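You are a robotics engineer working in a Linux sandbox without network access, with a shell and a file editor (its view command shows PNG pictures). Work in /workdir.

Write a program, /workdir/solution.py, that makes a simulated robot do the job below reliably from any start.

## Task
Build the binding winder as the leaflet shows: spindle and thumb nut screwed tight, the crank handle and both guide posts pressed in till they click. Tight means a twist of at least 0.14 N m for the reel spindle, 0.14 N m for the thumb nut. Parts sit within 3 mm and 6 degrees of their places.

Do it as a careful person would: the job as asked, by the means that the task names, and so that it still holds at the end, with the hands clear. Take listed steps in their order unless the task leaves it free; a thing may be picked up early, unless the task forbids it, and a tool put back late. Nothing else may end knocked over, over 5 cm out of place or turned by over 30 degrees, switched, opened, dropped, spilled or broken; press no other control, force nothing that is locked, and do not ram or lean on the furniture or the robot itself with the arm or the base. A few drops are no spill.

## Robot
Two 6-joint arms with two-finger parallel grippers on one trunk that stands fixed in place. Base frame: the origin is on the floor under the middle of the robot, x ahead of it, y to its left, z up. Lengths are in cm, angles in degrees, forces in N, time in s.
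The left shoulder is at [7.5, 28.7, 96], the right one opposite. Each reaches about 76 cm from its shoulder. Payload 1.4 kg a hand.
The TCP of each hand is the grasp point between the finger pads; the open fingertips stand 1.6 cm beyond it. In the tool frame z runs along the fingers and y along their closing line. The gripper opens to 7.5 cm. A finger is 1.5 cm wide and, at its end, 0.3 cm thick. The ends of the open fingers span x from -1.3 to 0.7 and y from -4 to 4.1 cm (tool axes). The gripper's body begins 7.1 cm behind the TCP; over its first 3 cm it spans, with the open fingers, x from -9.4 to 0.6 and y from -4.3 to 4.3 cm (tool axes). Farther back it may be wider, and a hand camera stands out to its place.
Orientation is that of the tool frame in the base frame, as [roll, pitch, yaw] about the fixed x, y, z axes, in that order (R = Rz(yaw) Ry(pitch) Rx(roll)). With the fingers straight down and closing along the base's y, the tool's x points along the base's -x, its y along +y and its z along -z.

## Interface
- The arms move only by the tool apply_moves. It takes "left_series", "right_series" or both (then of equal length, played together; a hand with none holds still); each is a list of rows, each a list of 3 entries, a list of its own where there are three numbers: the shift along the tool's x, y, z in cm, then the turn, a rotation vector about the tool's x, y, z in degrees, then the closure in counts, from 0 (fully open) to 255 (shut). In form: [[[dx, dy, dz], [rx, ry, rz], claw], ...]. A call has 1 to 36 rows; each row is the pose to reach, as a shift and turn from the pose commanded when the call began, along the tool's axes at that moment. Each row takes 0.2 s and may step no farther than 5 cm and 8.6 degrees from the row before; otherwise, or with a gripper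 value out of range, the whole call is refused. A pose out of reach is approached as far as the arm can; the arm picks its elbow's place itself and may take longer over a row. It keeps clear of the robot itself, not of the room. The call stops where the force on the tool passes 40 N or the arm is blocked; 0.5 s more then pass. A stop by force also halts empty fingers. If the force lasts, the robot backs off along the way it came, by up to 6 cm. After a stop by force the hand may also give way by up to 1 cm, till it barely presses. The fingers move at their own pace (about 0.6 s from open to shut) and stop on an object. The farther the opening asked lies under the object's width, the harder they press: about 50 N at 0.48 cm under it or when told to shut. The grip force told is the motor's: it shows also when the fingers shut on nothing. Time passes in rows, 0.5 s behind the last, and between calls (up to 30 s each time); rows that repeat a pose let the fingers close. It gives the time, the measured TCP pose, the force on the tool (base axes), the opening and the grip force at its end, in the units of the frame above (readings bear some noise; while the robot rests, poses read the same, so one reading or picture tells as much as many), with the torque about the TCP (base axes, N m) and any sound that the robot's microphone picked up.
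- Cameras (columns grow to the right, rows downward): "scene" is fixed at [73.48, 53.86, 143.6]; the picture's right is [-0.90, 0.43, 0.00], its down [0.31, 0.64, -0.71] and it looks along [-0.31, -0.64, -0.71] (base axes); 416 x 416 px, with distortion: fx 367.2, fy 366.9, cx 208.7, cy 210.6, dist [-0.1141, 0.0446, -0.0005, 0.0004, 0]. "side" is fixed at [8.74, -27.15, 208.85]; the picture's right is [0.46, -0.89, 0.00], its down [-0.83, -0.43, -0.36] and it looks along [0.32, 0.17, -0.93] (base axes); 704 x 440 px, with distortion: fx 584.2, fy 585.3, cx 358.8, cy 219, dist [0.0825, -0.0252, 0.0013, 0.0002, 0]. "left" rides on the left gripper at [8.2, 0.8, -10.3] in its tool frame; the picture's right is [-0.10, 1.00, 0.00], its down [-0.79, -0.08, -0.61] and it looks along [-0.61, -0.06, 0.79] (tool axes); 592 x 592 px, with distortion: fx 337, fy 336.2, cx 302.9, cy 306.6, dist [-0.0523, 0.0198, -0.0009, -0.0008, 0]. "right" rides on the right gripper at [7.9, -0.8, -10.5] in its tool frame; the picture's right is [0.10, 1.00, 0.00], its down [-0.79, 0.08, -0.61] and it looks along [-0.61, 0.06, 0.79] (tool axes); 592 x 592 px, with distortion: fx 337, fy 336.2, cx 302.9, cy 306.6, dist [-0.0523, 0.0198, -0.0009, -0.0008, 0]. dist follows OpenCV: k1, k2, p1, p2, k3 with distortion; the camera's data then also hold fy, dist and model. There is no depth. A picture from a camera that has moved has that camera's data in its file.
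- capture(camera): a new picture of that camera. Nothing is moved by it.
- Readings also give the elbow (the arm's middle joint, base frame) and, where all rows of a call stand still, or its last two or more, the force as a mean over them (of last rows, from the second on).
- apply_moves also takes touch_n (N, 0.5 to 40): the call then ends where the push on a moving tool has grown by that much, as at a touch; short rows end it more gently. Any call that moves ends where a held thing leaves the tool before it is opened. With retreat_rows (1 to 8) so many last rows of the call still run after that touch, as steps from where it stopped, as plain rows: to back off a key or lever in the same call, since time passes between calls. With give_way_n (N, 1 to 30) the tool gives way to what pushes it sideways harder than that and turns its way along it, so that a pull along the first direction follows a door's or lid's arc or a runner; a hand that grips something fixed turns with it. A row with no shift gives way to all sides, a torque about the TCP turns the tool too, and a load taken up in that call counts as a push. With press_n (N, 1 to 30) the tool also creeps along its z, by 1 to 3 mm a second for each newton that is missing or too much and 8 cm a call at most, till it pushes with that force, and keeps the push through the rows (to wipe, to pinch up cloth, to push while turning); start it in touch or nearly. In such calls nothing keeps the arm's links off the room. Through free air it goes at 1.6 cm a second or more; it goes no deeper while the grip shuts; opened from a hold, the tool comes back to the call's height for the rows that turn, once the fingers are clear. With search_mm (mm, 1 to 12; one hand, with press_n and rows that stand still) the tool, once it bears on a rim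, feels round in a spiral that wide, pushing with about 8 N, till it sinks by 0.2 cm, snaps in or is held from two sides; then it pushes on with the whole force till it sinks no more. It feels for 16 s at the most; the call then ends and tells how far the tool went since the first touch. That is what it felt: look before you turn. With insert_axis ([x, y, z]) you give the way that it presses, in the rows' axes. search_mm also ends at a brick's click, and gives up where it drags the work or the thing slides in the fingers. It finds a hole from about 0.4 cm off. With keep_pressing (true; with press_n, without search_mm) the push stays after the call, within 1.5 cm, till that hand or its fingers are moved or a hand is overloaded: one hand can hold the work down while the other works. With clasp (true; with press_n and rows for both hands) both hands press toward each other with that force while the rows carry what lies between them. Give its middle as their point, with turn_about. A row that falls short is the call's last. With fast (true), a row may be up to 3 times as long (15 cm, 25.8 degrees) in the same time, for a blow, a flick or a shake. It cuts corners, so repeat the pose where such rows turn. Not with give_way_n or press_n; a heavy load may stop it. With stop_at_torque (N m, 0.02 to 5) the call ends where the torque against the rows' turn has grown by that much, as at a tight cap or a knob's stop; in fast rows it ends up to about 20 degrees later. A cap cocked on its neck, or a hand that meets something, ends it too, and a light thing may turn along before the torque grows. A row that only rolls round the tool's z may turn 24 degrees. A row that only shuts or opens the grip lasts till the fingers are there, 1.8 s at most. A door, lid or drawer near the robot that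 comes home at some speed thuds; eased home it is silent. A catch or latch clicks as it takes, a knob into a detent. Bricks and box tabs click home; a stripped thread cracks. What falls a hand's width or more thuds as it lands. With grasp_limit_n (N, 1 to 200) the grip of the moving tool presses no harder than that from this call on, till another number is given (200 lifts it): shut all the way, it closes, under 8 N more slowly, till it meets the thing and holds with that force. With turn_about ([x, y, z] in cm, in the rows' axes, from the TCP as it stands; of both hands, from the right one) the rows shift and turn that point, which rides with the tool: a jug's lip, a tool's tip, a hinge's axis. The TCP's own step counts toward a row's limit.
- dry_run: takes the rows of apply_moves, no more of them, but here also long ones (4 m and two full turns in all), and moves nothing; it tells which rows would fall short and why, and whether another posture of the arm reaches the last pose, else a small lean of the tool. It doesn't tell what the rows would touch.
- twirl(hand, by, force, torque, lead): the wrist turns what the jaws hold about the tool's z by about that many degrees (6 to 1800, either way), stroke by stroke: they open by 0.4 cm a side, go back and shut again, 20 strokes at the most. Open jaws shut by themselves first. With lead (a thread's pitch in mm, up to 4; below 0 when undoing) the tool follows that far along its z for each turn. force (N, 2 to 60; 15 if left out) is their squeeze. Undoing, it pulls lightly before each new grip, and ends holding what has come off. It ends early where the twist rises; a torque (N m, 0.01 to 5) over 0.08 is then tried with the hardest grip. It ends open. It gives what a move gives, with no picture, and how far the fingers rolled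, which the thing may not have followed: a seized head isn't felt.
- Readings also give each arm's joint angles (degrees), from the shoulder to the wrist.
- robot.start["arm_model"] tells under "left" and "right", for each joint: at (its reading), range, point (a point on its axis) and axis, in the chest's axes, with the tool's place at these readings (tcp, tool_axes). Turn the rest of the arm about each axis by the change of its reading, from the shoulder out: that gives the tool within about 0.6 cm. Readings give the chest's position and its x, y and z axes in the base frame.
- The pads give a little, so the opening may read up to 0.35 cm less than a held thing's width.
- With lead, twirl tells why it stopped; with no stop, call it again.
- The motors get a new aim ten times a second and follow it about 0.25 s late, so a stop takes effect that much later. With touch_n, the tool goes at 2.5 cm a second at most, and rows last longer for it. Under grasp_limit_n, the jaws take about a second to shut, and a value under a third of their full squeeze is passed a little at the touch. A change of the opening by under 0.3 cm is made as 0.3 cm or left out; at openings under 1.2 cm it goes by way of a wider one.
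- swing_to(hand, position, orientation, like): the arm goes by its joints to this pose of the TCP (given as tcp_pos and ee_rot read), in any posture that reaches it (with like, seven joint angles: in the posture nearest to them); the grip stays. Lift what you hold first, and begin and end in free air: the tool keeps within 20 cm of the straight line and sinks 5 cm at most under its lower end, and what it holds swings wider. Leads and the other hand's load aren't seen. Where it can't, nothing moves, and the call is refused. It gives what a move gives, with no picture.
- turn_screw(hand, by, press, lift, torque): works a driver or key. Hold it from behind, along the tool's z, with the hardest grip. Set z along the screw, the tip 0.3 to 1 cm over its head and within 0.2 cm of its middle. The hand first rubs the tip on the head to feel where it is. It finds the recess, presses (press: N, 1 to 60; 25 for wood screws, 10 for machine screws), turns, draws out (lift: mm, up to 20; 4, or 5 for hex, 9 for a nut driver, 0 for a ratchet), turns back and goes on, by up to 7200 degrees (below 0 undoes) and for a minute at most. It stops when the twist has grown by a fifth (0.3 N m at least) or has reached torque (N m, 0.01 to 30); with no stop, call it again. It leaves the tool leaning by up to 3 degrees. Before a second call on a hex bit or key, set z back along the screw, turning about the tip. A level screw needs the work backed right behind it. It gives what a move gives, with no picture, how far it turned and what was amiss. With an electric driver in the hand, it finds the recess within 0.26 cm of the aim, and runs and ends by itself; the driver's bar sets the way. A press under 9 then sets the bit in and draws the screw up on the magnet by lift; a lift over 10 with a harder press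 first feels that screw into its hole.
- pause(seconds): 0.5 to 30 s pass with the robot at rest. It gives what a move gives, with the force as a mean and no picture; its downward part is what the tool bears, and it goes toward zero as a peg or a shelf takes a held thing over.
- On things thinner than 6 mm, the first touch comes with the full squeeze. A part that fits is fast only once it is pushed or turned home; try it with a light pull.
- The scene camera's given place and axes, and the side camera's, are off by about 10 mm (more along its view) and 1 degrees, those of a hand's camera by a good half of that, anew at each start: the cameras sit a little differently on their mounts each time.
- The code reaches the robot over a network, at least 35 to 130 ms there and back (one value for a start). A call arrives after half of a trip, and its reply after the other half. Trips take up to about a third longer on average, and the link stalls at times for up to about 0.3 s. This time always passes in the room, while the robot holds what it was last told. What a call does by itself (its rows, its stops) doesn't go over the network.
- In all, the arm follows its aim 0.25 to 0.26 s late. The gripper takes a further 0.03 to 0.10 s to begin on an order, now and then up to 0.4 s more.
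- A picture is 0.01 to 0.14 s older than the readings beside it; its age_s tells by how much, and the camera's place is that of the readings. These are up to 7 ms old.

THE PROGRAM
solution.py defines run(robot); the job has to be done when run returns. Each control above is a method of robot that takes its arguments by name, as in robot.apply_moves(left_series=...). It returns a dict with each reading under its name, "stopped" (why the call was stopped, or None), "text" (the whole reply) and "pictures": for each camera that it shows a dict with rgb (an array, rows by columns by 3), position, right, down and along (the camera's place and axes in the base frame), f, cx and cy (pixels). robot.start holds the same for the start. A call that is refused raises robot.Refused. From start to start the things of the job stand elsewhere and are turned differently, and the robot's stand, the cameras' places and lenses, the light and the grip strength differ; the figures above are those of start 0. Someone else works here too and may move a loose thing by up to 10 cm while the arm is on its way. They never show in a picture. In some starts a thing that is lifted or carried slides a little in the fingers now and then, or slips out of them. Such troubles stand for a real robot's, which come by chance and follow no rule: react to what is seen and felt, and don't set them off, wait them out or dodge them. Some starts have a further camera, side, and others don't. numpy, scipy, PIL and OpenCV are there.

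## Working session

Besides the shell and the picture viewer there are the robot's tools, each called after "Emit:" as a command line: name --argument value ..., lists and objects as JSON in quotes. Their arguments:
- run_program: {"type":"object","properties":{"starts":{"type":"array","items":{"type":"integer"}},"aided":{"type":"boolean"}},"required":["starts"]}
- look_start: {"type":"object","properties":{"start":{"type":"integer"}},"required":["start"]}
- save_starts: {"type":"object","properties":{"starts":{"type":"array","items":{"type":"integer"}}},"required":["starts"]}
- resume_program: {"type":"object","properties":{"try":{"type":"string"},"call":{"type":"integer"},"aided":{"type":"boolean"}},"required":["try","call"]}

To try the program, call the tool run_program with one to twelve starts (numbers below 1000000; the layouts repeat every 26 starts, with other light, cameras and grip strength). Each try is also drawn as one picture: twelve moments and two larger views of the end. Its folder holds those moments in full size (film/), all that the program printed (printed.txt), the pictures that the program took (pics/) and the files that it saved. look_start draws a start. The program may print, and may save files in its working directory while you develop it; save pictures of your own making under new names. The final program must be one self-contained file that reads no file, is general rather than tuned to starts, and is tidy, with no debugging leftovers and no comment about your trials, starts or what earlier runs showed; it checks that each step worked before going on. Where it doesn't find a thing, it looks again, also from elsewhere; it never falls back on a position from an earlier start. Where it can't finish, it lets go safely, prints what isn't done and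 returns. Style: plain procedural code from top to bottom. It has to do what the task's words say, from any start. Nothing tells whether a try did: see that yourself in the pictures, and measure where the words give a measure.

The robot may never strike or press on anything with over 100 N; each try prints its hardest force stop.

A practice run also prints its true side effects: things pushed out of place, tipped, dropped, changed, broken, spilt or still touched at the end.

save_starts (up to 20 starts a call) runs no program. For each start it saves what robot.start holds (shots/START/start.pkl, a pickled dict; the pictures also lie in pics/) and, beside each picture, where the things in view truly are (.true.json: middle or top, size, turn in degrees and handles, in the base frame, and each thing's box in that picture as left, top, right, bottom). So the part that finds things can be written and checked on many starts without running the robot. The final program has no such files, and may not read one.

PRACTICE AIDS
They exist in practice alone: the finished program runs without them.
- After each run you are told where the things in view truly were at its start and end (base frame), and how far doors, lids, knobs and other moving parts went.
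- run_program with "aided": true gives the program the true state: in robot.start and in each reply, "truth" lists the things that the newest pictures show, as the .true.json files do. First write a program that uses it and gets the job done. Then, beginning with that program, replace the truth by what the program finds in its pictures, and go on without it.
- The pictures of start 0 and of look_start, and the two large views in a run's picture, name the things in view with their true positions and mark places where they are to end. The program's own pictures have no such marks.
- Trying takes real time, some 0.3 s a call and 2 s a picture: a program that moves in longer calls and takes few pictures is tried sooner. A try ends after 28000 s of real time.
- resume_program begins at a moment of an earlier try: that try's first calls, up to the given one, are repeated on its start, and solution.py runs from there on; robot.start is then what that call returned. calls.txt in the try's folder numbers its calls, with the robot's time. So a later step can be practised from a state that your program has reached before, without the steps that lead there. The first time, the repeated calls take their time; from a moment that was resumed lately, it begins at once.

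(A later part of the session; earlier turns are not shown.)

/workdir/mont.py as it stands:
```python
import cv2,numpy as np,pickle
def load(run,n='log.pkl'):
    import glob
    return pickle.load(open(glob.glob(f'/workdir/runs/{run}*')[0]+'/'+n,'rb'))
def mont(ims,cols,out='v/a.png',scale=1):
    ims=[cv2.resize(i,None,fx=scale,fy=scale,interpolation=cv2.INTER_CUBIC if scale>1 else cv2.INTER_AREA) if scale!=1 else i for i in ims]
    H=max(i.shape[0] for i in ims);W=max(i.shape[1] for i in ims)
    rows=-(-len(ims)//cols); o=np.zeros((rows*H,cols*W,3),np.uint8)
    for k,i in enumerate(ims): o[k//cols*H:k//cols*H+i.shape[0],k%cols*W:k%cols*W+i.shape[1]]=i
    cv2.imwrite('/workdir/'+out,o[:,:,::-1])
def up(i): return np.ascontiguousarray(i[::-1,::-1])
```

Emit:
run_program --starts '[148,149,150,151,152,153,154,155,156,157,158,159]' --aided true

```text
start 148: the program ran to its end; ended at 1889 s after 685 calls; force stops 0; side effects: none; picture: runs/052_start148/film.png
truly, at the start (base frame, cm): spacer ring middle [46.3, 10.7, 74.7], turned -41.0 degrees; teal reel flange middle [68.3, 34.8, 75.1], turned 107.0 degrees; pink binding roll middle [52.2, 33.9, 77.2], turned 104.0 degrees; cream reel flange middle [64.1, -24.2, 75.5], turned -16.0 degrees; reel spindle middle [45.2, 3.9, 75.5], turned -132.0 degrees; thumb nut middle [46.7, -1.8, 75.0], turned 161.0 degrees; crank handle middle [42.5, -11.8, 75.1], turned -42.0 degrees; guide post middle [48.2, -12.3, 80.3], turned -90.0 degrees; guide post middle [48.2, -16.5, 80.3], turned -90.0 degrees; post block middle [48.2, -16.5, 75.2], turned -90.0 degrees; blue class mat middle [58.2, 7.0, 74.1], turned -90.0 degrees; winder base middle [61.7, 7.0, 76.3], turned -90.0 degrees
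truly, at the end (base frame, cm): spacer ring middle [61.2, 2.0, 79.5], turned -54.0 degrees; teal reel flange middle [61.3, 2.1, 80.7], turned 53.0 degrees; pink binding roll middle [61.3, 2.1, 83.2], turned 79.0 degrees; cream reel flange middle [61.3, 2.1, 86.5], turned -91.0 degrees; reel spindle middle [61.2, 2.1, 83.1], turned 154.0 degrees; thumb nut middle [61.2, 2.1, 88.6], turned -173.0 degrees; crank handle middle [61.2, -2.4, 88.5], turned -144.0 degrees; guide post middle [70.2, 13.0, 77.0], turned -112.0 degrees; guide post middle [48.2, -16.5, 80.3], turned -89.0 degrees
573 post1 the post1 slipped out of the fingers  
599 post1 no hand gets at the post1  
617 post1 no hand gets at the post1  
631 post1 no hand gets at the post1  
645 post1 no hand gets at the post1  
659 post1 no hand gets at the post1  
Not done: post1, post2 (no hand gets at the post1)

start 149: the program ran to its end; ended at 1546 s after 572 calls; force stops 0; side effects: none; picture: runs/052_start149/film.png
truly, at the start (base frame, cm): spacer ring middle [29.2, -12.3, 74.7], turned 66.0 degrees; teal reel flange middle [54.9, 28.5, 75.1], turned -150.0 degrees; pink binding roll middle [49.4, 15.4, 77.2], turned 12.0 degrees; cream reel flange middle [49.8, -32.9, 75.5], turned -18.0 degrees; reel spindle middle [33.9, -2.9, 75.5], turned 128.0 degrees; thumb nut middle [31.5, 8.4, 75.0], turned -54.0 degrees; crank handle middle [27.8, -38.5, 75.1], turned -66.0 degrees; guide post middle [33.2, -22.3, 80.3], turned -90.0 degrees; guide post middle [33.2, -26.5, 80.3], turned -90.0 degrees; post block middle [33.2, -26.5, 75.2], turned -90.0 degrees; blue class mat middle [43.2, -3.0, 74.1], turned -90.0 degrees; winder base middle [46.7, -3.0, 76.3], turned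 -90.0 degrees
truly, at the end (base frame, cm): spacer ring middle [46.7, -7.5, 79.5], turned 92.0 degrees; teal reel flange middle [46.7, -7.5, 80.7], turned 166.0 degrees; pink binding roll middle [46.7, -7.5, 83.2], turned -30.0 degrees; cream reel flange middle [46.7, -7.5, 86.5], turned -89.0 degrees; reel spindle middle [46.7, -7.5, 83.1], turned 100.0 degrees; thumb nut middle [46.7, -7.5, 88.6], turned -80.0 degrees; crank handle middle [46.8, -12.0, 88.5], turned -170.0 degrees; guide post middle [49.2, 3.0, 81.4], turned -61.0 degrees; guide post middle [44.2, 7.0, 81.4], turned -51.0 degrees; post block middle [33.4, -26.5, 75.2], turned -90.0 degrees
286 cream the cream slipped out of the fingers  
The winder is built.

start 150: the program ran to its end; ended at 1618 s after 581 calls; force stops 0; side effects: none; picture: runs/052_start150/film.png
truly, at the start (base frame, cm): spacer ring middle [45.5, 20.7, 74.7], turned -93.0 degrees; teal reel flange middle [56.1, 21.5, 75.1], turned -90.0 degrees; pink binding roll middle [35.8, 2.8, 77.2], turned -19.0 degrees; cream reel flange middle [50.5, -37.8, 75.5], turned -161.0 degrees; reel spindle middle [62.0, -31.6, 75.5], turned 112.0 degrees; thumb nut middle [44.1, -22.5, 75.0], turned 123.0 degrees; crank handle middle [32.8, -7.1, 75.1], turned 58.0 degrees; guide post middle [38.2, -22.3, 80.3], turned -90.0 degrees; guide post middle [38.2, -26.5, 80.3], turned -90.0 degrees; post block middle [38.2, -26.5, 75.2], turned -90.0 degrees; blue class mat middle [48.2, -3.0, 74.1], turned -90.0 degrees; winder base middle [51.7, -3.0, 76.3], turned -90.0 degrees
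truly, at the end (base frame, cm): spacer ring middle [51.6, -7.4, 79.5], turned -105.0 degrees; teal reel flange middle [51.6, -7.4, 80.7], turned -120.0 degrees; pink binding roll middle [51.6, -7.4, 83.2], turned -38.0 degrees; cream reel flange middle [51.6, -7.5, 86.5], turned -90.0 degrees; reel spindle middle [51.6, -7.5, 83.1], turned 109.0 degrees; thumb nut middle [51.6, -7.5, 88.6], turned -42.0 degrees; crank handle middle [51.6, -12.0, 88.5], turned -79.0 degrees; guide post middle [54.2, 3.0, 81.4], turned -70.0 degrees; guide post middle [49.2, 7.0, 81.4], turned -61.0 degrees; post block middle [38.5, -26.5, 75.2], turned -91.0 degrees
The winder is built.

start 151: the program ran to its end; ended at 1627 s after 582 calls; force stops 0; side effects: none; picture: runs/052_start151/film.png
truly, at the start (base frame, cm): spacer ring middle [39.3, 26.3, 74.7], turned 16.0 degrees; teal reel flange middle [63.0, 27.8, 75.1], turned 178.0 degrees; pink binding roll middle [32.9, -2.9, 77.2], turned -64.0 degrees; cream reel flange middle [48.0, -37.9, 75.5], turned -4.0 degrees; reel spindle middle [35.4, -16.2, 75.5], turned 45.0 degrees; thumb nut middle [55.0, -19.8, 75.0], turned 51.0 degrees; crank handle middle [31.5, -35.1, 75.1], turned 106.0 degrees; guide post middle [38.2, -22.3, 80.3], turned -90.0 degrees; guide post middle [38.2, -26.5, 80.3], turned -90.0 degrees; post block middle [38.2, -26.5, 75.2], turned -90.0 degrees; blue class mat middle [48.2, -3.0, 74.1], turned -90.0 degrees; winder base middle [51.7, -3.0, 76.3], turned -90.0 degrees
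truly, at the end (base frame, cm): spacer ring middle [51.6, -7.5, 79.5], turned -59.0 degrees; teal reel flange middle [51.6, -7.5, 80.7], turned 123.0 degrees; pink binding roll middle [51.6, -7.4, 83.2], turned -89.0 degrees; cream reel flange middle [51.6, -7.4, 86.5], turned -93.0 degrees; reel spindle middle [51.6, -7.5, 83.1], turned 124.0 degrees; thumb nut middle [51.6, -7.5, 88.6], turned 41.0 degrees; crank handle middle [51.4, -11.9, 88.5], turned -150.0 degrees; guide post middle [49.2, 7.1, 81.4], turned -60.0 degrees; guide post middle [54.2, 3.0, 81.4], turned -61.0 degrees; post block middle [38.3, -26.5, 75.2], turned -90.0 degrees
The winder is built.

start 152: the program ran to its end; ended at 1676 s after 611 calls; force stops 0; side effects: none; picture: runs/052_start152/film.png
truly, at the start (base frame, cm): spacer ring middle [36.2, -10.4, 74.7], turned 131.0 degrees; teal reel flange middle [64.2, 19.5, 75.1], turned -90.0 degrees; pink binding roll middle [41.1, 9.1, 77.2], turned 15.0 degrees; cream reel flange middle [56.2, -33.5, 75.5], turned -90.0 degrees; reel spindle middle [43.0, -16.2, 75.5], turned -116.0 degrees; thumb nut middle [69.4, -27.3, 75.0], turned -25.0 degrees; crank handle middle [51.9, -24.0, 75.1], turned -101.0 degrees; guide post middle [43.2, -22.3, 80.3], turned -90.0 degrees; guide post middle [43.2, -26.5, 80.3], turned -90.0 degrees; blue class mat middle [53.2, -3.0, 74.1], turned -90.0 degrees; winder base middle [56.7, -3.0, 76.3], turned -90.0 degrees; post block middle [43.2, -26.5, 75.2], turned -90.0 degrees
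truly, at the end (base frame, cm): spacer ring middle [56.8, -7.7, 79.5], turned 150.0 degrees; teal reel flange middle [56.8, -7.7, 80.7], turned -122.0 degrees; pink binding roll middle [56.8, -7.7, 83.2], turned -18.0 degrees; cream reel flange middle [56.8, -7.7, 86.5], turned -89.0 degrees; reel spindle middle [56.8, -7.7, 83.1], turned 105.0 degrees; thumb nut middle [56.8, -7.7, 88.6], turned -15.0 degrees; crank handle middle [56.9, -12.2, 88.5], turned -154.0 degrees; guide post middle [59.2, 2.8, 81.4], turned -60.0 degrees; guide post middle [54.2, 6.8, 81.4], turned -49.0 degrees; post block middle [43.2, -26.5, 75.2], turned -90.0 degrees
The winder is built.

start 153: the program ran to its end; ended at 1644 s after 607 calls; force stops 0; side effects: none; picture: runs/052_start153/film.png
truly, at the start (base frame, cm): spacer ring middle [59.9, 24.6, 74.7], turned 160.0 degrees; teal reel flange middle [60.4, 35.8, 75.1], turned -82.0 degrees; pink binding roll middle [39.5, 6.3, 77.2], turned 166.0 degrees; cream reel flange middle [51.2, -23.5, 75.5], turned -90.0 degrees; reel spindle middle [40.8, -31.6, 75.3], turned 159.0 degrees; thumb nut middle [56.2, -9.8, 75.0], turned 124.0 degrees; crank handle middle [43.1, -10.0, 75.1], turned -132.0 degrees; guide post middle [38.2, -12.3, 80.3], turned -90.0 degrees; guide post middle [38.2, -16.5, 80.3], turned -90.0 degrees; post block middle [38.2, -16.5, 75.2], turned -90.0 degrees; blue class mat middle [48.2, 7.0, 74.1], turned -90.0 degrees; winder base middle [51.7, 7.0, 76.3], turned -90.0 degrees
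truly, at the end (base frame, cm): spacer ring middle [51.7, 2.5, 79.5], turned 130.0 degrees; teal reel flange middle [51.7, 2.6, 80.7], turned -133.0 degrees; pink binding roll middle [51.7, 2.6, 83.2], turned 154.0 degrees; cream reel flange middle [51.6, 2.5, 86.5], turned -91.0 degrees; reel spindle middle [51.7, 2.5, 83.1], turned -158.0 degrees; thumb nut middle [51.7, 2.5, 88.6], turned 125.0 degrees; crank handle middle [51.5, -2.0, 88.5], turned -153.0 degrees; guide post middle [49.2, 17.0, 81.4], turned -59.0 degrees; guide post middle [54.2, 13.0, 81.4], turned -40.0 degrees; post block middle [38.2, -16.5, 75.2], turned -90.0 degrees
The winder is built.

start 154: the program ran to its end; ended at 1963 s after 722 calls; force stops 0; side effects: none; picture: runs/052_start154/film.png
truly, at the start (base frame, cm): spacer ring middle [41.6, 27.1, 74.7], turned 90.0 degrees; teal reel flange middle [68.8, 38.5, 75.1], turned 45.0 degrees; pink binding roll middle [50.6, 36.7, 77.2], turned 47.0 degrees; cream reel flange middle [61.2, -23.5, 75.5], turned -90.0 degrees; reel spindle middle [44.1, 8.1, 75.5], turned 132.0 degrees; thumb nut middle [42.7, -1.6, 75.0], turned -2.0 degrees; crank handle middle [68.6, -8.3, 75.1], turned 85.0 degrees; guide post middle [48.2, -12.3, 80.3], turned -90.0 degrees; guide post middle [48.2, -16.5, 80.3], turned -90.0 degrees; blue class mat middle [58.2, 7.0, 74.1], turned -90.0 degrees; winder base middle [61.7, 7.0, 76.3], turned -90.0 degrees; post block middle [48.2, -16.5, 75.2], turned -90.0 degrees
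truly, at the end (base frame, cm): spacer ring middle [59.6, 2.6, 79.5], turned 63.0 degrees; teal reel flange middle [59.6, 2.5, 80.7], turned -18.0 degrees; pink binding roll middle [59.5, 2.6, 83.2], turned 17.0 degrees; cream reel flange middle [59.6, 2.5, 86.5], turned -99.0 degrees; reel spindle middle [59.5, 2.5, 83.1], turned 127.0 degrees; thumb nut middle [59.5, 2.5, 88.6], turned 7.0 degrees; crank handle middle [58.9, -1.9, 88.5], turned -176.0 degrees; guide post middle [63.5, 12.5, 81.4], turned -58.0 degrees; guide post middle [59.1, 17.2, 81.4], turned -58.0 degrees
The winder is built.

start 155: the program ran to its end; ended at 1764 s after 632 calls; force stops 0; side effects: none; picture: runs/052_start155/film.png
truly, at the start (base frame, cm): spacer ring middle [53.0, 29.7, 74.7], turned -106.0 degrees; teal reel flange middle [64.2, 29.5, 75.1], turned -90.0 degrees; pink binding roll middle [44.7, 13.3, 77.2], turned 5.0 degrees; cream reel flange middle [54.3, -25.8, 75.5], turned 176.0 degrees; reel spindle middle [68.0, -16.3, 75.4], turned -45.0 degrees; thumb nut middle [42.8, 7.0, 75.0], turned -63.0 degrees; crank handle middle [42.6, -33.7, 74.9], turned -174.0 degrees; guide post middle [43.2, -12.3, 80.3], turned -90.0 degrees; guide post middle [43.2, -16.5, 80.3], turned -90.0 degrees; blue class mat middle [53.2, 7.0, 74.1], turned -90.0 degrees; winder base middle [56.7, 7.0, 76.3], turned -90.0 degrees; post block middle [43.2, -16.5, 75.2], turned -90.0 degrees
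truly, at the end (base frame, cm): spacer ring middle [56.0, 2.3, 79.5], turned -126.0 degrees; teal reel flange middle [56.0, 2.3, 80.7], turned -126.0 degrees; pink binding roll middle [56.0, 2.3, 83.2], turned -14.0 degrees; cream reel flange middle [56.0, 2.2, 86.5], turned -92.0 degrees; reel spindle middle [56.0, 2.3, 83.1], turned 133.0 degrees; thumb nut middle [56.0, 2.3, 88.6], turned -63.0 degrees; crank handle middle [55.8, -2.3, 88.5], turned 117.0 degrees; guide post middle [54.2, 16.9, 81.4], turned -52.0 degrees; guide post middle [59.0, 12.6, 81.4], turned -32.0 degrees
81 spindle the spindle is no longer where it was  
The winder is built.

start 156: the program ran to its end; ended at 1611 s after 595 calls; force stops 0; side effects: none; picture: runs/052_start156/film.png
truly, at the start (base frame, cm): spacer ring middle [41.7, 9.8, 74.7], turned 157.0 degrees; teal reel flange middle [59.2, 19.8, 75.1], turned 157.0 degrees; pink binding roll middle [38.8, -3.5, 77.2], turned -11.0 degrees; cream reel flange middle [56.2, -33.5, 75.5], turned -90.0 degrees; reel spindle middle [68.9, -13.8, 75.5], turned 94.0 degrees; thumb nut middle [48.7, -21.5, 75.0], turned -66.0 degrees; crank handle middle [58.6, -24.5, 75.1], turned -58.0 degrees; guide post middle [43.2, -22.3, 80.3], turned -90.0 degrees; guide post middle [43.2, -26.5, 80.3], turned -90.0 degrees; blue class mat middle [53.2, -3.0, 74.1], turned -90.0 degrees; post block middle [43.2, -26.5, 75.2], turned -90.0 degrees; winder base middle [56.7, -3.0, 76.3], turned -90.0 degrees
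truly, at the end (base frame, cm): spacer ring middle [56.5, -7.5, 79.5], turned 142.0 degrees; teal reel flange middle [56.5, -7.5, 80.7], turned 112.0 degrees; pink binding roll middle [56.5, -7.5, 83.2], turned -28.0 degrees; cream reel flange middle [56.5, -7.5, 86.5], turned -93.0 degrees; reel spindle middle [56.5, -7.5, 83.1], turned 112.0 degrees; thumb nut middle [56.5, -7.5, 88.6], turned 133.0 degrees; crank handle middle [56.3, -12.0, 88.5], turned -101.0 degrees; guide post middle [54.1, 7.0, 81.4], turned -69.0 degrees; guide post middle [59.1, 3.0, 81.4], turned -71.0 degrees; post block middle [43.4, -26.5, 75.2], turned -90.0 degrees
308 cream the cream is no longer where it was  
The winder is built.

start 157: the program ran to its end; ended at 1529 s after 585 calls; force stops 0; side effects: none; picture: runs/052_start157/film.png
truly, at the start (base frame, cm): spacer ring middle [34.4, 23.0, 74.7], turned 103.0 degrees; teal reel flange middle [58.9, 27.2, 75.1], turned -105.0 degrees; pink binding roll middle [34.3, 13.1, 77.2], turned -12.0 degrees; cream reel flange middle [47.9, -29.4, 75.5], turned -174.0 degrees; reel spindle middle [65.9, 1.6, 75.3], turned 22.0 degrees; thumb nut middle [55.9, -14.6, 75.0], turned -11.0 degrees; crank handle middle [30.9, -32.0, 75.1], turned -88.0 degrees; guide post middle [38.2, -17.3, 80.3], turned -90.0 degrees; guide post middle [38.2, -21.5, 80.3], turned -90.0 degrees; blue class mat middle [48.2, 2.0, 74.1], turned -90.0 degrees; winder base middle [51.7, 2.0, 76.3], turned -90.0 degrees; post block middle [38.2, -21.5, 75.2], turned -90.0 degrees
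truly, at the end (base frame, cm): teal reel flange middle [51.6, -2.4, 80.7], turned -135.0 degrees; pink binding roll middle [51.6, -2.4, 83.2], turned -42.0 degrees; cream reel flange middle [51.6, -2.4, 86.5], turned -89.0 degrees; reel spindle middle [51.5, -2.4, 83.1], turned 62.0 degrees; thumb nut middle [51.5, -2.4, 88.6], turned -11.0 degrees; crank handle middle [51.7, -6.9, 88.5], turned -149.0 degrees; guide post middle [49.2, 12.1, 81.4], turned -59.0 degrees; guide post middle [54.2, 8.0, 81.4], turned -41.0 degrees; post block middle [38.2, -21.3, 75.2], turned -90.0 degrees
The winder is built.

start 158: the program ran to its end; ended at 1682 s after 606 calls; force stops 0; side effects: none; picture: runs/052_start158/film.png
truly, at the start (base frame, cm): spacer ring middle [43.2, 27.2, 74.7], turned -109.0 degrees; teal reel flange middle [60.7, 32.2, 75.1], turned 62.0 degrees; pink binding roll middle [44.5, 4.2, 77.2], turned 160.0 degrees; cream reel flange middle [63.8, -23.9, 75.5], turned -110.0 degrees; reel spindle middle [42.1, -18.5, 75.5], turned -65.0 degrees; thumb nut middle [72.0, -10.6, 75.0], turned -109.0 degrees; crank handle middle [47.8, -25.8, 75.1], turned 162.0 degrees; guide post middle [48.2, -12.3, 80.3], turned -90.0 degrees; guide post middle [48.2, -16.5, 80.3], turned -90.0 degrees; blue class mat middle [58.2, 7.0, 74.1], turned -90.0 degrees; winder base middle [61.7, 7.0, 76.3], turned -90.0 degrees; post block middle [48.2, -16.5, 75.2], turned -90.0 degrees
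truly, at the end (base frame, cm): spacer ring middle [60.9, 2.5, 79.5], turned -132.0 degrees; teal reel flange middle [61.0, 2.5, 80.7], turned 40.0 degrees; pink binding roll middle [61.0, 2.5, 83.2], turned 50.0 degrees; cream reel flange middle [61.0, 2.4, 86.5], turned -93.0 degrees; reel spindle middle [61.0, 2.4, 83.1], turned -160.0 degrees; thumb nut middle [61.0, 2.4, 88.6], turned -93.0 degrees; crank handle middle [60.8, -2.1, 88.5], turned 178.0 degrees; guide post middle [59.1, 17.0, 81.4], turned -63.0 degrees; guide post middle [63.9, 12.8, 81.4], turned -83.0 degrees
The winder is built.

start 159: the program ran to its end; ended at 1628 s after 579 calls; force stops 0; side effects: none; picture: runs/052_start159/film.png
truly, at the start (base frame, cm): spacer ring middle [35.5, 32.1, 74.7], turned 69.0 degrees; teal reel flange middle [56.4, 33.4, 75.1], turned -95.0 degrees; pink binding roll middle [44.4, 6.1, 77.2], turned 74.0 degrees; cream reel flange middle [56.2, -23.5, 75.5], turned -90.0 degrees; reel spindle middle [68.0, -5.4, 75.5], turned -21.0 degrees; thumb nut middle [37.8, -27.3, 75.0], turned -121.0 degrees; crank handle middle [33.3, -11.8, 74.8], turned -140.0 degrees; guide post middle [43.2, -12.3, 80.3], turned -90.0 degrees; guide post middle [43.2, -16.5, 80.3], turned -90.0 degrees; post block middle [43.2, -16.5, 75.2], turned -90.0 degrees; blue class mat middle [53.2, 7.0, 74.1], turned -90.0 degrees; winder base middle [56.7, 7.0, 76.3], turned -90.0 degrees
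truly, at the end (base frame, cm): spacer ring middle [55.7, 2.3, 79.5], turned -30.0 degrees; teal reel flange middle [55.7, 2.3, 80.7], turned -131.0 degrees; pink binding roll middle [55.7, 2.3, 83.2], turned 78.0 degrees; cream reel flange middle [55.7, 2.3, 86.5], turned -96.0 degrees; reel spindle middle [55.7, 2.3, 83.1], turned 173.0 degrees; thumb nut middle [55.7, 2.3, 88.6], turned -56.0 degrees; crank handle middle [55.3, -2.2, 88.5], turned -161.0 degrees; guide post middle [58.9, 12.6, 81.4], turned -53.0 degrees; guide post middle [54.1, 16.9, 81.4], turned -53.0 degrees
The winder is built.
```

```bash
cd /workdir; ls; wc -l src/*.py; ls -d */ | head -50
```

```text
body.py
cal1.pkl
cal1.py
cal2.py
cal3.pkl
cal3.py
core.py
dbg.py
dims.py
ed.py
ev.py
final.py
jq.py
kin.py
lg.py
lib0.py
mk.sh
mkcp.py
mkfinal.py
mont.py
o1.txt
o2.txt
o55.pkl
o57.pkl
o_028_3.pkl
o_029_14.pkl
old
p1.py
p2.py
p3.py
pics
plot.py
r29.sh
replay.py
rt.py
runs
sh.py
shots
solution.py
src
st.py
start0
sv.py
t1.py
t10.py
t11.py
t12.py
t13.py
t14.py
t15.py
t16.py
t17.py
t18.py
t19.py
t2.py
t20.py
t21.py
t22.py
t23.py
t24.py
t25.py
t26.py
t27.py
t28.py
t29.py
t29b.py
t3.py
t30.py
t31.py
t32.py
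t33.py
t34.py
t35.py
t36.py
t37.py
t38.py
t39.py
t4.py
t40.py
t41.py
t42.py
t43.py
t44.py
t45.py
t46.py
t47.py
t48.py
t49.py
t5.py
t50.py
t51.py
t52.py
t53.py
t54.py
t55.py
t56.py
t57.py
t58.py
t59.py
t6.py
t60.py
t61.py
t62.py
t63.py
t64.py
t65.py
t66.py
t67.py
t68.py
t69.py
t7.py
t70.py
t71.py
t72.py
t73.py
t74.py
t75.py
t8.py
t9.py
tr.py
v
vis.py
x_dbg.py
x_e.py
x_survey.py
   110 src/a_head.py
   325 src/b_arm.py
   135 src/c_shapes.py
   216 src/d_grid.py
   132 src/e_fit.py
   187 src/f_space.py
   367 src/g_survey.py
   222 src/h_plan.py
   190 src/i_act.py
   160 src/j_fit_on.py
   113 src/k_screw.py
   176 src/l_main.py
  2333 total
old/
pics/
runs/
shots/
src/
start0/
v/
```

```bash
cd /workdir; python3 lg.py 052_148 t 555 625 guess,base 2>&1 | cut -c1-260 | head -150
```

```text
557 carrier socket .83 3.75 [.01 .02 .01]
557 inspect crank .77 [.03 .1 .14] T(61.2 -2.4 88.5 -144 0)
557 socket -2.08
557 DONE crank T(61.2 -2.4 88.5 -144 0)
559 confirm post1 .64 [-.01 -.01 -.01 -.05 -.03 -.] T(48.2 -12.3 80.3 -90 0) T(48.2 -16.5 80.3 -90 0)
559 plan post1 left 50.00 9.30 3.00 True .33
562 approach post1 .76 True [.02 -.03 . -.03 -.02 -.] T(48.2 -12.3 80.3 -90 0) T(48.2 -16.5 80.3 -90 0)
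566 at post1 [.34 .22 -.07 -. -.01 .04]
569 sight post1 .00 .82 [.31 -.9 -.36 -.12 -.1 .09] 1.26 T(48.3 -12.4 83.6 -90 1) T(48.2 -16.5 80.3 -89 0)
571 sight post1 .00 .60 [.31 -.54 -.35 -.11 .08 .05] 1.32 T(65.9 12.5 82.1 -66 21) T(48.2 -16.5 80.3 -89 0)
572 STOP left stopped in row 1 (left hand): the held thing left the tool; the commanded pose is now the measured one .00
573 TROUBLE post1 the post1 slipped out of the fingers T(70.2 13.0 77.0 -112 114) T(48.2 -16.5 80.3 -89 0)
579 confirm base .85 [-.02 .02 -.03 -. . -.] T(61.4 6.5 76.3 -92 0)
581 confirm block .99 [.01 -.01 .29 -.1 -.04 -.01] T(48.2 -16.5 75.2 -90 0)
585 inspect post1 .37 [. -1.57 .14] T(70.2 13.0 77.0 -112 114) T(48.2 -16.5 80.3 -89 0)
587 confirm post1 .06 [-. . -. -.06 -.16 .] T(70.2 13.0 77.0 -112 114) T(48.2 -16.5 80.3 -89 0)
587 find_in post1 .50 T(70.2 13.0 77.0 -112 114) T(48.2 -16.5 80.3 -89 0)
591 confirm post1 .14 [-.01 . 1.65 -.24 -.06 .01] T(70.2 13.0 77.0 -112 114) T(48.2 -16.5 80.3 -89 0)
591 find_in post1 .60 T(70.2 13.0 77.0 -112 114) T(48.2 -16.5 80.3 -89 0)
595 confirm post1 .16 [-.02 -1.2 -4.95 -.59 -.11 -.02] T(70.2 13.0 77.0 -112 114) T(48.2 -16.5 80.3 -89 0)
595 find_in post1 .50 T(70.2 13.0 77.0 -112 114) T(48.2 -16.5 80.3 -89 0)
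599 confirm post1 .35 [-.04 -3.61 8.54 .94 .07 .01] T(70.2 13.0 77.0 -112 114) T(48.2 -16.5 80.3 -89 0)
599 find_in post1 .57 T(70.2 13.0 77.0 -112 114) T(48.2 -16.5 80.3 -89 0)
599 TROUBLE post1 no hand gets at the post1 T(70.2 13.0 77.0 -112 114) T(48.2 -16.5 80.3 -89 0)
607 confirm base .87 [-.02 . -.07 . .01 .] T(61.4 6.5 76.3 -92 0)
609 confirm block 1.00 [.01 -.01 .05 .01 . -.01] T(48.2 -16.5 75.2 -90 0)
613 confirm post1 .13 [-11.72 11.05 3.55 .13 .06 -.11] T(70.2 13.0 77.0 -112 114) T(48.2 -16.5 80.3 -89 0)
613 find_in post1 .55 T(70.2 13.0 77.0 -112 114) T(48.2 -16.5 80.3 -89 0)
617 confirm post1 1.00 [-. . .21 -.17 .01 -.] T(70.2 13.0 77.0 -112 114) T(48.2 -16.5 80.3 -89 0)
617 TROUBLE post1 no hand gets at the post1 T(70.2 13.0 77.0 -112 114) T(48.2 -16.5 80.3 -89 0)
625 confirm base .88 [-.01 .01 -.01 . -. -.] T(61.4 6.5 76.3 -92 0)
```

```bash
cd /workdir; cat src/h_plan.py; cat src/l_main.py
```

```text
# ---------------------------------------------------------------- places and holds

# The leaflet's steps. For each part: what it goes on and where it sits on that; then, as heights over that seat,
# where it first meets what it goes on, the rims that it has to pass, and where it comes to rest under its own weight.
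STEPS = {"spindle": SimpleNamespace(on="base", at=STUD, meets=1.4, rims=[1.35], rests=.75),
         "spacer": SimpleNamespace(on="spindle", at=1.95 * UP, meets=10.1, rims=[10.05, 8.85], rests=0),
         "teal": SimpleNamespace(on="spindle", at=2.85 * UP, meets=9.2, rims=[9.15, 7.95], rests=0),
         "roll": SimpleNamespace(on="spindle", at=3.2 * UP, meets=8.85, rims=[1.25], rests=0),
         "cream": SimpleNamespace(on="spindle", at=8.2 * UP, meets=3.9, rims=[3.8, 2.6], rests=0),
         "nut": SimpleNamespace(on="spindle", at=10.75 * UP, meets=1.25, rims=[1.25], rests=.8),
         "crank": SimpleNamespace(on="cream", at=SOCKET - .75 * UP, meets=.75, rims=[.72], rests=.2),
         "post1": SimpleNamespace(on="base", at=POST_HOLES[0] - 1.2 * UP, meets=1.2, rims=[1.2], rests=.2),
         "post2": SimpleNamespace(on="base", at=POST_HOLES[1] - 1.2 * UP, meets=1.2, rims=[1.2], rests=.2)}
THREADED, PRESSED, FLAT = ("spindle", "nut"), ("crank", "post1", "post2"), ("spacer", "teal", "cream", "nut")
HOVER = 2.2
RAKE_GAP, RAKE_STROKE = .4, 4.5

# Where a part may be gripped: its width there, the height on its axis, and what speaks against it.
# For flat parts, the height is that of the face which the fingertips must stay above.
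GRIPS = {"spindle": [(1.2, 4, 0), (1.2, 6.5, .2), (1.2, 9.3, .6), (3.6, 1.15, 1)], "roll": [(5.6, 3.6, 0), (5.6, 4.8, .5)],
         "crank": [(1.8, 2.4, 0)], "post": [(1.4, 9.3, 0), (1.4, 6.5, .3)],
         "spacer": [(4, 0, 0)], "teal": [(3.1, .33, 0)], "cream": [(2.8, 1.16, 0)], "nut": [(2.95, .15, 0)]}
# For things that can lie: the slope of the axis from upright, and the place on it that stays at a known height.
LYING = {"spindle": (98, .9, 1.88), "crank": (84.5, 2.3, .85), "post": (90, 6, .7), "roll": (90, 2.9, 2.8), "nut": (90, 1, 1.45)}


def lying(name, yaw):
    """A thing lying on a level top, its axis toward yaw, its stoutest place over the origin."""
    slope, along, height = LYING[name.rstrip("12")]
    return pose(height * UP, spin(2, yaw) @ spin(1, slope)) @ pose(-along * UP)


def seat_of(name):
    return world.things[STEPS[name].on] @ pose(STEPS[name].at)


def goals_for(name):
    """Where a part may be let go: (pose, the rise needed over it, cost). A ring may slide down the last of the spindle alone."""
    step = STEPS[name]
    drops = [step.rests] if step.rests else [d for d in (0, 1, 2, 3, 4.5) if d < step.meets - 2]
    return [(shifted(seat_of(name), d * UP), step.meets + HOVER - d, .6 * (d - drops[0])) for d in drops]


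def holds_on(name, elbow_room):
    """The ways to grip a part, each with its tool poses all round the part's axis, in the part's frame."""
    found, form = [], form_of(name)
    for width, height, cost in GRIPS[name.rstrip("12")]:
        for pitch in np.arange(-10 if name == "cream" else -35, 63, 2.5) if name in FLAT else np.arange(-150, 151, 5.0):
            lean = np.radians(pitch)
            level = height + (name in FLAT) * (.2 + .55 * (np.cos(lean) + abs(np.sin(lean))))
            hold = SimpleNamespace(width=width, opening=min(7.5, width + 2 * elbow_room), height=level, across=True,
                                   cost=cost + (pitch / 90) ** 2, poses=pose(level * UP, tool_axes(AZIMUTHS, pitch)) @ pose(-PAD))
            points = carry(inv(hold.poses[0]), form.skin)
            depth = [(carry(inv(T), points) @ body.planes[:, :3].T + body.planes[:, 3]).max(1).min()
                     for T, body in hand_bodies(np.eye(4), hold.opening)]
            if min(depth[:4]) > .08 and min(depth[4:]) > .5:
                found.append(hold)
    for hold in found[::2] if name == "nut" else ():
        found.append(SimpleNamespace(**{**vars(hold), "height": 1.6 - hold.height, "poses": pose(1.6 * UP, spin(0, 180)) @ hold.poses}))
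    for turn, short in product((90, -90), (0, .4)) if name in ("crank", "roll") else ():
        found.append(SimpleNamespace(width=form.top, opening=min(7.5, form.top + 2 * elbow_room), height=form.top / 2, across=False,
                                     cost=4 + 10 * short, poses=pose(form.top / 2 * UP, spin(2, AZIMUTHS) @ spin(0, turn)) @ pose(-PAD * (1 + short))))
    return found


def pose_costs(hand, poses, gap, ground, rise, spare=0.0):
    """How awkward it is to have the tool at these poses and to rise from them; infinite where it can't be done."""
    q, room = joints_for(hand, poses)
    room = np.minimum(room, joints_for(hand, pose(rise * way_off(poses)) @ poses)[1])
    cost = strain(q, room - spare) + (poses[..., 2, 1] / .25) ** 2
    cost += 4 * ((poses[..., 0, 3] < 42) & (SIDE[hand] * poses[..., 1, 3] < -24))
    for T in world.arm[hand].shunned:
        cost += 3 * ((norm(poses[..., :3, 3] - T[:3, 3]) < 5) & ((poses[..., :3, :3] * T[:3, :3]).sum((-1, -2)) > 2.8))
    k = np.nonzero(cost < 12)
    if len(k[0]):
        points = hand_skin(gap)
        comfort = np.clip(.25 + .15 * (norm(points[:, [0, 2]] - [0, 1.5]) - .6), .25, 1.5)
        ease = np.minimum((clearance(ground, carry(poses[k], points)) / comfort).min(-1), clearance(ground, link_skin(hand, q[k])).min(-1))
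        hidden = clearance(ground, carry(poses[k], SIGHT_LINE)).min(-1) < 0
        cost[k] += np.where(ease > .28, 6 * (1 - np.minimum(ease, 1)) ** 2 + 1.5 * hidden, np.inf)
    return np.where(cost < 12, cost, np.inf)


def hold_costs(holds, stops, ground):
    """For each hand, hold, stop and azimuth: the cost of holding a part there. A stop is (pose, rise, cost)."""
    table = np.zeros((2, len(holds), len(stops), len(AZIMUTHS)))
    for gap in {hold.opening for hold in holds}:
        k = [i for i, hold in enumerate(holds) if hold.opening == gap]
        poses, own = np.array([holds[i].poses for i in k]), np.array([holds[i].cost for i in k])
        for h, hand in enumerate(HANDS):
            for s, (T, rise, cost) in enumerate(stops):
                table[h, k, s] = pose_costs(hand, T @ poses, gap, ground, rise, .7) + cost + own[:, None] / 2
    return table


def free_spots(name, ground, askew=False):
    """Stops at which a part can be put down on the mat for a new grip: standing, lying or, with askew, leaning as it does now."""
    spots, R = [], place_of(name)[:3, :3]
    ahead, aside = (a.ravel() for a in np.meshgrid(np.arange(-15, 15, 1.0), np.arange(-34, 35, 2.0)))
    border, margin = (.8, -2) if name in ("teal", "cream") else (2, -1)
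    points = np.column_stack([ahead + world.mat[0], aside + world.mat[1], 0 * ahead + MAT_Z])
    starts = [] if name in PRESSED else [pose()]
    if askew:
        starts = [pose(-(form_of(name).rough @ R[2]).min() * UP, spin(2, yaw) @ R) for yaw in range(0, 360, 30)]
    elif name in LYING and tilt(R) > 30 or name in PRESSED:
        starts += [lying(name, yaw) for yaw in range(0, 360, 30)]
    for start in starts:
        footprint = carry(start, form_of(name).skin)[:, :2] + points[:, None, :2]
        on_mat = (np.abs(footprint - world.mat) < MAT_HALF - border).all((1, 2))
        free = points[on_mat & (ground[map_cells(footprint)][..., margin] < MAT_Z + .01).all(1)]
        for wish in ((40, 0), (50, 0), (42, 22), (42, -20), (52, 24), (50, -24)) if len(free) else ():
            T = shifted(start, free[np.argmin(norm(free[:, :2] - wish))])
            spots += [T] * all(np.abs(T - other).max() > .1 for other in spots)
    return [(T, 3, 0) for T in spots]


def best_move(name, holds, aims, ground, goals, later):
    """The first pick and place on the best way to one of the goals, by way of the mat where one grip won't do.

    The aims tell how far askew and how much too high the fingers may come. With later, the ground as it will be
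    in the part's turn, the first move has to end on the mat."""
    place = world.things[name]
    pivot = carry(place, holds[0].height * UP)
    starts = [(shifted(turned(place, pivot, skew * UP), high * UP), 3, abs(skew) / 15 + 4 * high) for skew, high in aims]
    start = hold_costs(holds, starts, ground).reshape(2, len(holds), -1)
    end = hold_costs(holds, goals, ground if later is None else later).min((2, 3))
    stops, total = goals, start.min(2) + end + (0 if later is None else np.inf)
    if total.min() > 9 and np.isfinite(start.min()):
        both = ground if later is None else np.maximum(ground, later)
        spots, lift = free_spots(name, both), max(high for _, high in aims) * UP
        each = hold_costs(holds, [(shifted(T, lift), *more) for T, *more in spots], both).min(3)
        flat = each.reshape(end.size, len(spots))
        onward = (flat + end.reshape(-1, 1)).min(0) + 6
        onward = np.minimum(onward, ((flat[:, :, None] + flat[:, None]).min(0) + onward + 6).min(1, initial=np.inf))
        by_mat = start.min(2) + (each + onward).min(2, initial=np.inf)
        if by_mat.min() < total.min():
            stops, total = [(T, rise, cost) for (T, rise, _), cost in zip(spots, onward) if np.isfinite(cost)], by_mat
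    h, i = np.unravel_index(total.argmin(), total.shape)
    s, a = divmod(start[h, i].argmin(), len(AZIMUTHS))
    return SimpleNamespace(hand=HANDS[h], hold=holds[i], pick=inv(place) @ starts[s][0] @ holds[i].poses[a],
                           stops=stops, final=stops is goals, cost=total.min())


def plan_move(name, goals, later=None):
    """The best move. Where room is short the fingers open less or grip higher; the crank they can also swing round as they shut."""
    ways = [(0, .8, [(0, 0)]), (3, .4, [(0, 0), (0, .33)])]
    ways += [(5, 1.3, [(skew, high) for skew in (-40, -20, 20, 40) for high in (0, .33)])] * (name == "crank")
    best, ground = None, relief(name)
    for penalty, elbow_room, aims in ways:
        if best is None or best.cost > penalty + 11:
            plan = best_move(name, holds_on(name, elbow_room), aims, ground, goals, later)
            plan.cost += penalty
            best = plan if best is None or plan.cost < best.cost else best
    return best


def plan_ahead(name):
    """A move to make now, if the steps before a part's own would shut it in; otherwise None."""
    present = world.things
    world.things = dict(present)
    for earlier in list(STEPS)[:list(STEPS).index(name)]:
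        world.things[earlier] = seat_of(earlier)
    goals, later = goals_for(name), relief(name)
    waiting = plan_move(name, goals).cost
    world.things = present
    plan = plan_move(name, goals, later) if waiting > 12 else None
    return plan if plan and plan.cost + 2 < waiting else None


def plan_place(hand, stops):
    """The best of the stops for the part as it really lies in the hand, and the tool's pose there; None if none will do."""
    arm = world.arm[hand]
    if not stops:
        return None
    poses = np.array([T @ pose(R=spin(2, AZIMUTHS)) @ inv(arm.grip) for T, _, _ in stops])
    ground = relief()
    costs = np.array([pose_costs(hand, each, arm.hold.opening, ground, rise) + cost for each, (_, rise, cost) in zip(poses, stops)])
    if not np.isfinite(costs).any():
        return None
    s, a = np.unravel_index(costs.argmin(), costs.shape)
    return stops[s][0], poses[s, a]


def plan_rake(name):
    """The hand, the tool pose behind a part and the level way along which the fingertips pull it to where it can be gripped."""
    T, ground, with_part = world.things[name], relief(name), relief()
    points, holds, best = carry(T, form_of(name).rough), holds_on(name, .8), (np.inf, None)
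    bottom, axes = points[:, 2].min(), tool_axes(*np.meshgrid(AZIMUTHS, np.arange(0, 61, 5.0)))
    middle = carry(T, form_of(name).weight)
    poses = pose([*middle[:2], bottom + .4], axes) @ pose((-.55, 0, -1.55))
    for way in circle(1, 0, count=16):
        if max(ground[map_cells((points + middle) / 2 + far * way)][:, 0].max() for far in (1.5, 3, 4.5)) > bottom + .3:
            continue
        gripping = hold_costs(holds, [(shifted(T, far * way + .33 * UP), 3, far) for far in range(3, 16, 3)], ground).min()
        for hand, behind, aside in product(HANDS, np.arange(1.5, 4.6, .5), (0, -.5, .5)) if gripping < best[0] else ():
            starts = shifted(poses, aside * np.cross(UP, way) - behind * way)
            cost = np.max([pose_costs(hand, shifted(starts, far * way), RAKE_GAP, ground if far else with_part, 3)
                           for far in np.linspace(0, RAKE_STROKE, 4)], axis=0) + gripping + behind + 4 * abs(aside)
            if cost.min() < best[0]:
                best = cost.min(), (hand, starts[np.unravel_index(cost.argmin(), cost.shape)], way)
    if best[1] is None:
        raise Trouble("no hand gets at the " + name)
    return best[1]


def plan_strokes(name, angle, widest):
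    """The hand, the hold and the first tool pose of an easy clockwise stroke, as long as can be up to angle."""
    T, holds = world.things[name], holds_on(name, .8)
    table = hold_costs(holds, [(T, 1, 0)], relief(name))[:, :, 0, ::-1]
    table += np.array([5 * widest * (hold.width < 2) for hold in holds])[:, None]
    best = (-np.inf, None)
    for h, i, a in zip(*np.nonzero(np.isfinite(table))):
        costs = np.roll(table[h, i], -a)[:min(20, int(angle / 10) + 2)]
        steps = np.arange(len(costs))
        worth = (10 * steps / (1 + steps / 25) - 8 * np.maximum.accumulate(costs))[1:]
        if worth.max() > best[0]:
            best = (worth.max(), SimpleNamespace(hand=HANDS[h], hold=holds[i], tool=T @ holds[i].poses[-1 - a], by=10.0 * (1 + worth.argmax())))
    if best[1] is None:
        raise Trouble("no hand can turn the " + name)
    return best[1]


# ---------------------------------------------------------------- the job

def is_fitted(name):
    if name in PRESSED:
        return name in world.clicked and is_on(name, .4, 1.0)
    return name not in world.off_thread and is_on(name, STEPS[name].rests + .22)


def locate(name):
    """Finds a part, whether it is on its place already or loose."""
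    near_seat = name in world.things and offset(name)[0] < 2.5
    if not (near_seat and inspect(name)):
        find(name)


def watcher_in_way(hand):
    """Whether the other arm stands where this one has to rise."""
    way = joints_for(hand, line(tool(hand), above(hand, tool(hand), world.arm[hand].gap)))[0]
    return apart(hand, arm_skin(hand, way)).min() < 5.5


def leave(name, hand):
    """Lets go of a part on its place and looks how it sits."""
    world.things[name], world.arm[hand].held = place_of(name), None
    set_fingers(hand, world.arm[hand].hold.opening, 200)
    if watcher_in_way(hand):
        park(OTHER[hand])
    world.things[name] = shifted(seat_of(name), STEPS[name].rests * UP)
    rise(hand)
    if not inspect(name):
        raise Trouble("the " + name + " is not on its place")


def put_on(name):
    """Brings a part onto its place. A push fit binds when it leans in the fingers; a new grip there sets it straight."""
    hand, goal, near = fetch(name)
    slide_on(name, hand, goal, near)
    if name in PRESSED:
        press_home(name, hand)
        if name not in world.clicked and offset(name)[1] > STEPS[name].meets - .2:
            raise Trouble("the " + name + " has not gone into its hole")
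    leave(name, hand)
    if name in PRESSED and name not in world.clicked and is_on(name, .45):
        plan = plan_move(name, goals_for(name))
        if plan.final and np.isfinite(plan.cost):
            take(name, plan)
            press_home(name, plan.hand)
            leave(name, plan.hand)
    if name in THREADED and offset(name)[1] < STEPS[name].rests - .22:
        world.off_thread.add(name)
    if not is_fitted(name):
        raise Trouble("the " + name + " does not sit in its place")


def do_step(name):
    """Carries out one step of the leaflet, from wherever its part is now."""
    empty_hands(name)
    if not holder(name):
        locate(name)
    if holder(name) or not is_fitted(name):
        put_on(name)
    if name in THREADED:
        screw_tight(name)
    if name in ("cream", "crank"):
        turn_socket(name)
    yaw = heading(world.things[name][:3, 0]) - heading(seat_of(name)[:3, 0]) if name == "cream" else 0
    world.things[name] = seat_of(name) @ pose(R=spin(2, yaw))


def works(action, *arguments):
    """Tells whether an action went through; if not, the mishap is kept in mind."""
    try:
        action(*arguments)
        return True
    except (Trouble, world.robot.Refused, ValueError, LookupError, cv2.error) as trouble:
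        note("TROUBLE", arguments[0] if arguments else "", str(trouble), "" if isinstance(trouble, Trouble) else traceback.format_exc()[-700:])
        world.upset = str(trouble)
        return False


def come_free(hand):
    """Lifts a hand off its work. A part that is fast on its place is let go."""
    arm = world.arm[hand]
    rest(hand)
    if arm.held in world.clicked or not arm.held and arm.opening == 0:
        let_go(hand)
    elif not works(rise, hand) and arm.held and offset(arm.held)[0] < 1 and offset(arm.held)[1] < STEPS[arm.held].meets:
        rest(hand)
        let_go(hand)


def sight_from_aside(hand):
    """Measures anew how a part lies in a hand, with the help of the other hand's camera."""
    name, azimuth = world.arm[hand].held, heading(np.cross(tool(hand)[:3, 1], UP)) + np.array([85, -85])
    points = carry(place_of(name), np.outer([-.2, .4, 1], form_of(name).top * UP))
    sight_held(hand, [look(hand)] + look_at(OTHER[hand], points, [name], azimuth, 35, 21), wary=True)
    park(OTHER[hand])


def back_off():
    """After a mishap: frees the hands, shuns the pose that was being tried, and looks whether anything has moved."""
    if world.trying:
        world.arm[world.trying[0]].shunned.append(world.trying[1])
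    world.unseen, world.trying = 0, None
    for hand in HANDS:
        if not is_parked(hand):
            works(come_free, hand)
    for hand in 2 * HANDS:
        if not world.arm[hand].held:
            works(park, hand)
    for hand in HANDS:
        if world.arm[hand].held:
            works(sight_from_aside, hand)
    if "block" in world.things and "base" in world.things:
        find("base")
        views = look_closely("block")
        if views:
            refind("block", views)
    world.upset = None


def persist(tries, action, *arguments):
    """Tries an action again after each mishap. Tells whether it worked."""
    return any((not world.upset or works(back_off)) and works(action, *arguments) for _ in range(tries))


def find_everything():
    world.unseen = 12.2
    for hand in HANDS:
        park(hand)
    views = look_all_over()
    note("survey", view=views)
    for name in ("base", "block", "post1", "post2", "teal", "cream", "roll", "spacer", "nut", "spindle", "crank"):
        find_in(name, views)
    if "base" not in world.things or "block" not in world.things:
        raise Trouble("the base or the post block is not in view")
    world.unseen = 0


def clear_hands():
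    empty_hands()
    for hand in HANDS:
        park(hand)


def build():
    """Goes through the leaflet. The reel turns at a touch, so the crank is checked once more at the end."""
    while world.to_do:
        name = world.to_do[0]
        checkpoint(name)
        for later in world.to_do[1:] if name in ("spindle", "teal", "cream") else ():
            persist(3, bring_out, later)
        if not persist(7, do_step, name):
            return
        note("DONE", name)
        world.to_do.pop(0)
    if not persist(3, do_step, "crank"):
        world.to_do.append("crank")


def run(robot):
    wake(robot)
    world.things, world.clicked, world.off_thread, world.to_do = {}, set(), set(), list(STEPS)
    world.upset = world.trying = world.doubted = None
    world.surveys = 0
    if not any(works(find_mat) for _ in range(3)):
        print("Nothing done (" + world.upset + ")")
        return
    world.upset = None
    if persist(2, find_everything):
        build()
    reason = world.upset
    persist(3, clear_hands)
    print("Not done: " + ", ".join(world.to_do) + " (" + reason + ")" if world.to_do else "The winder is built.")
```

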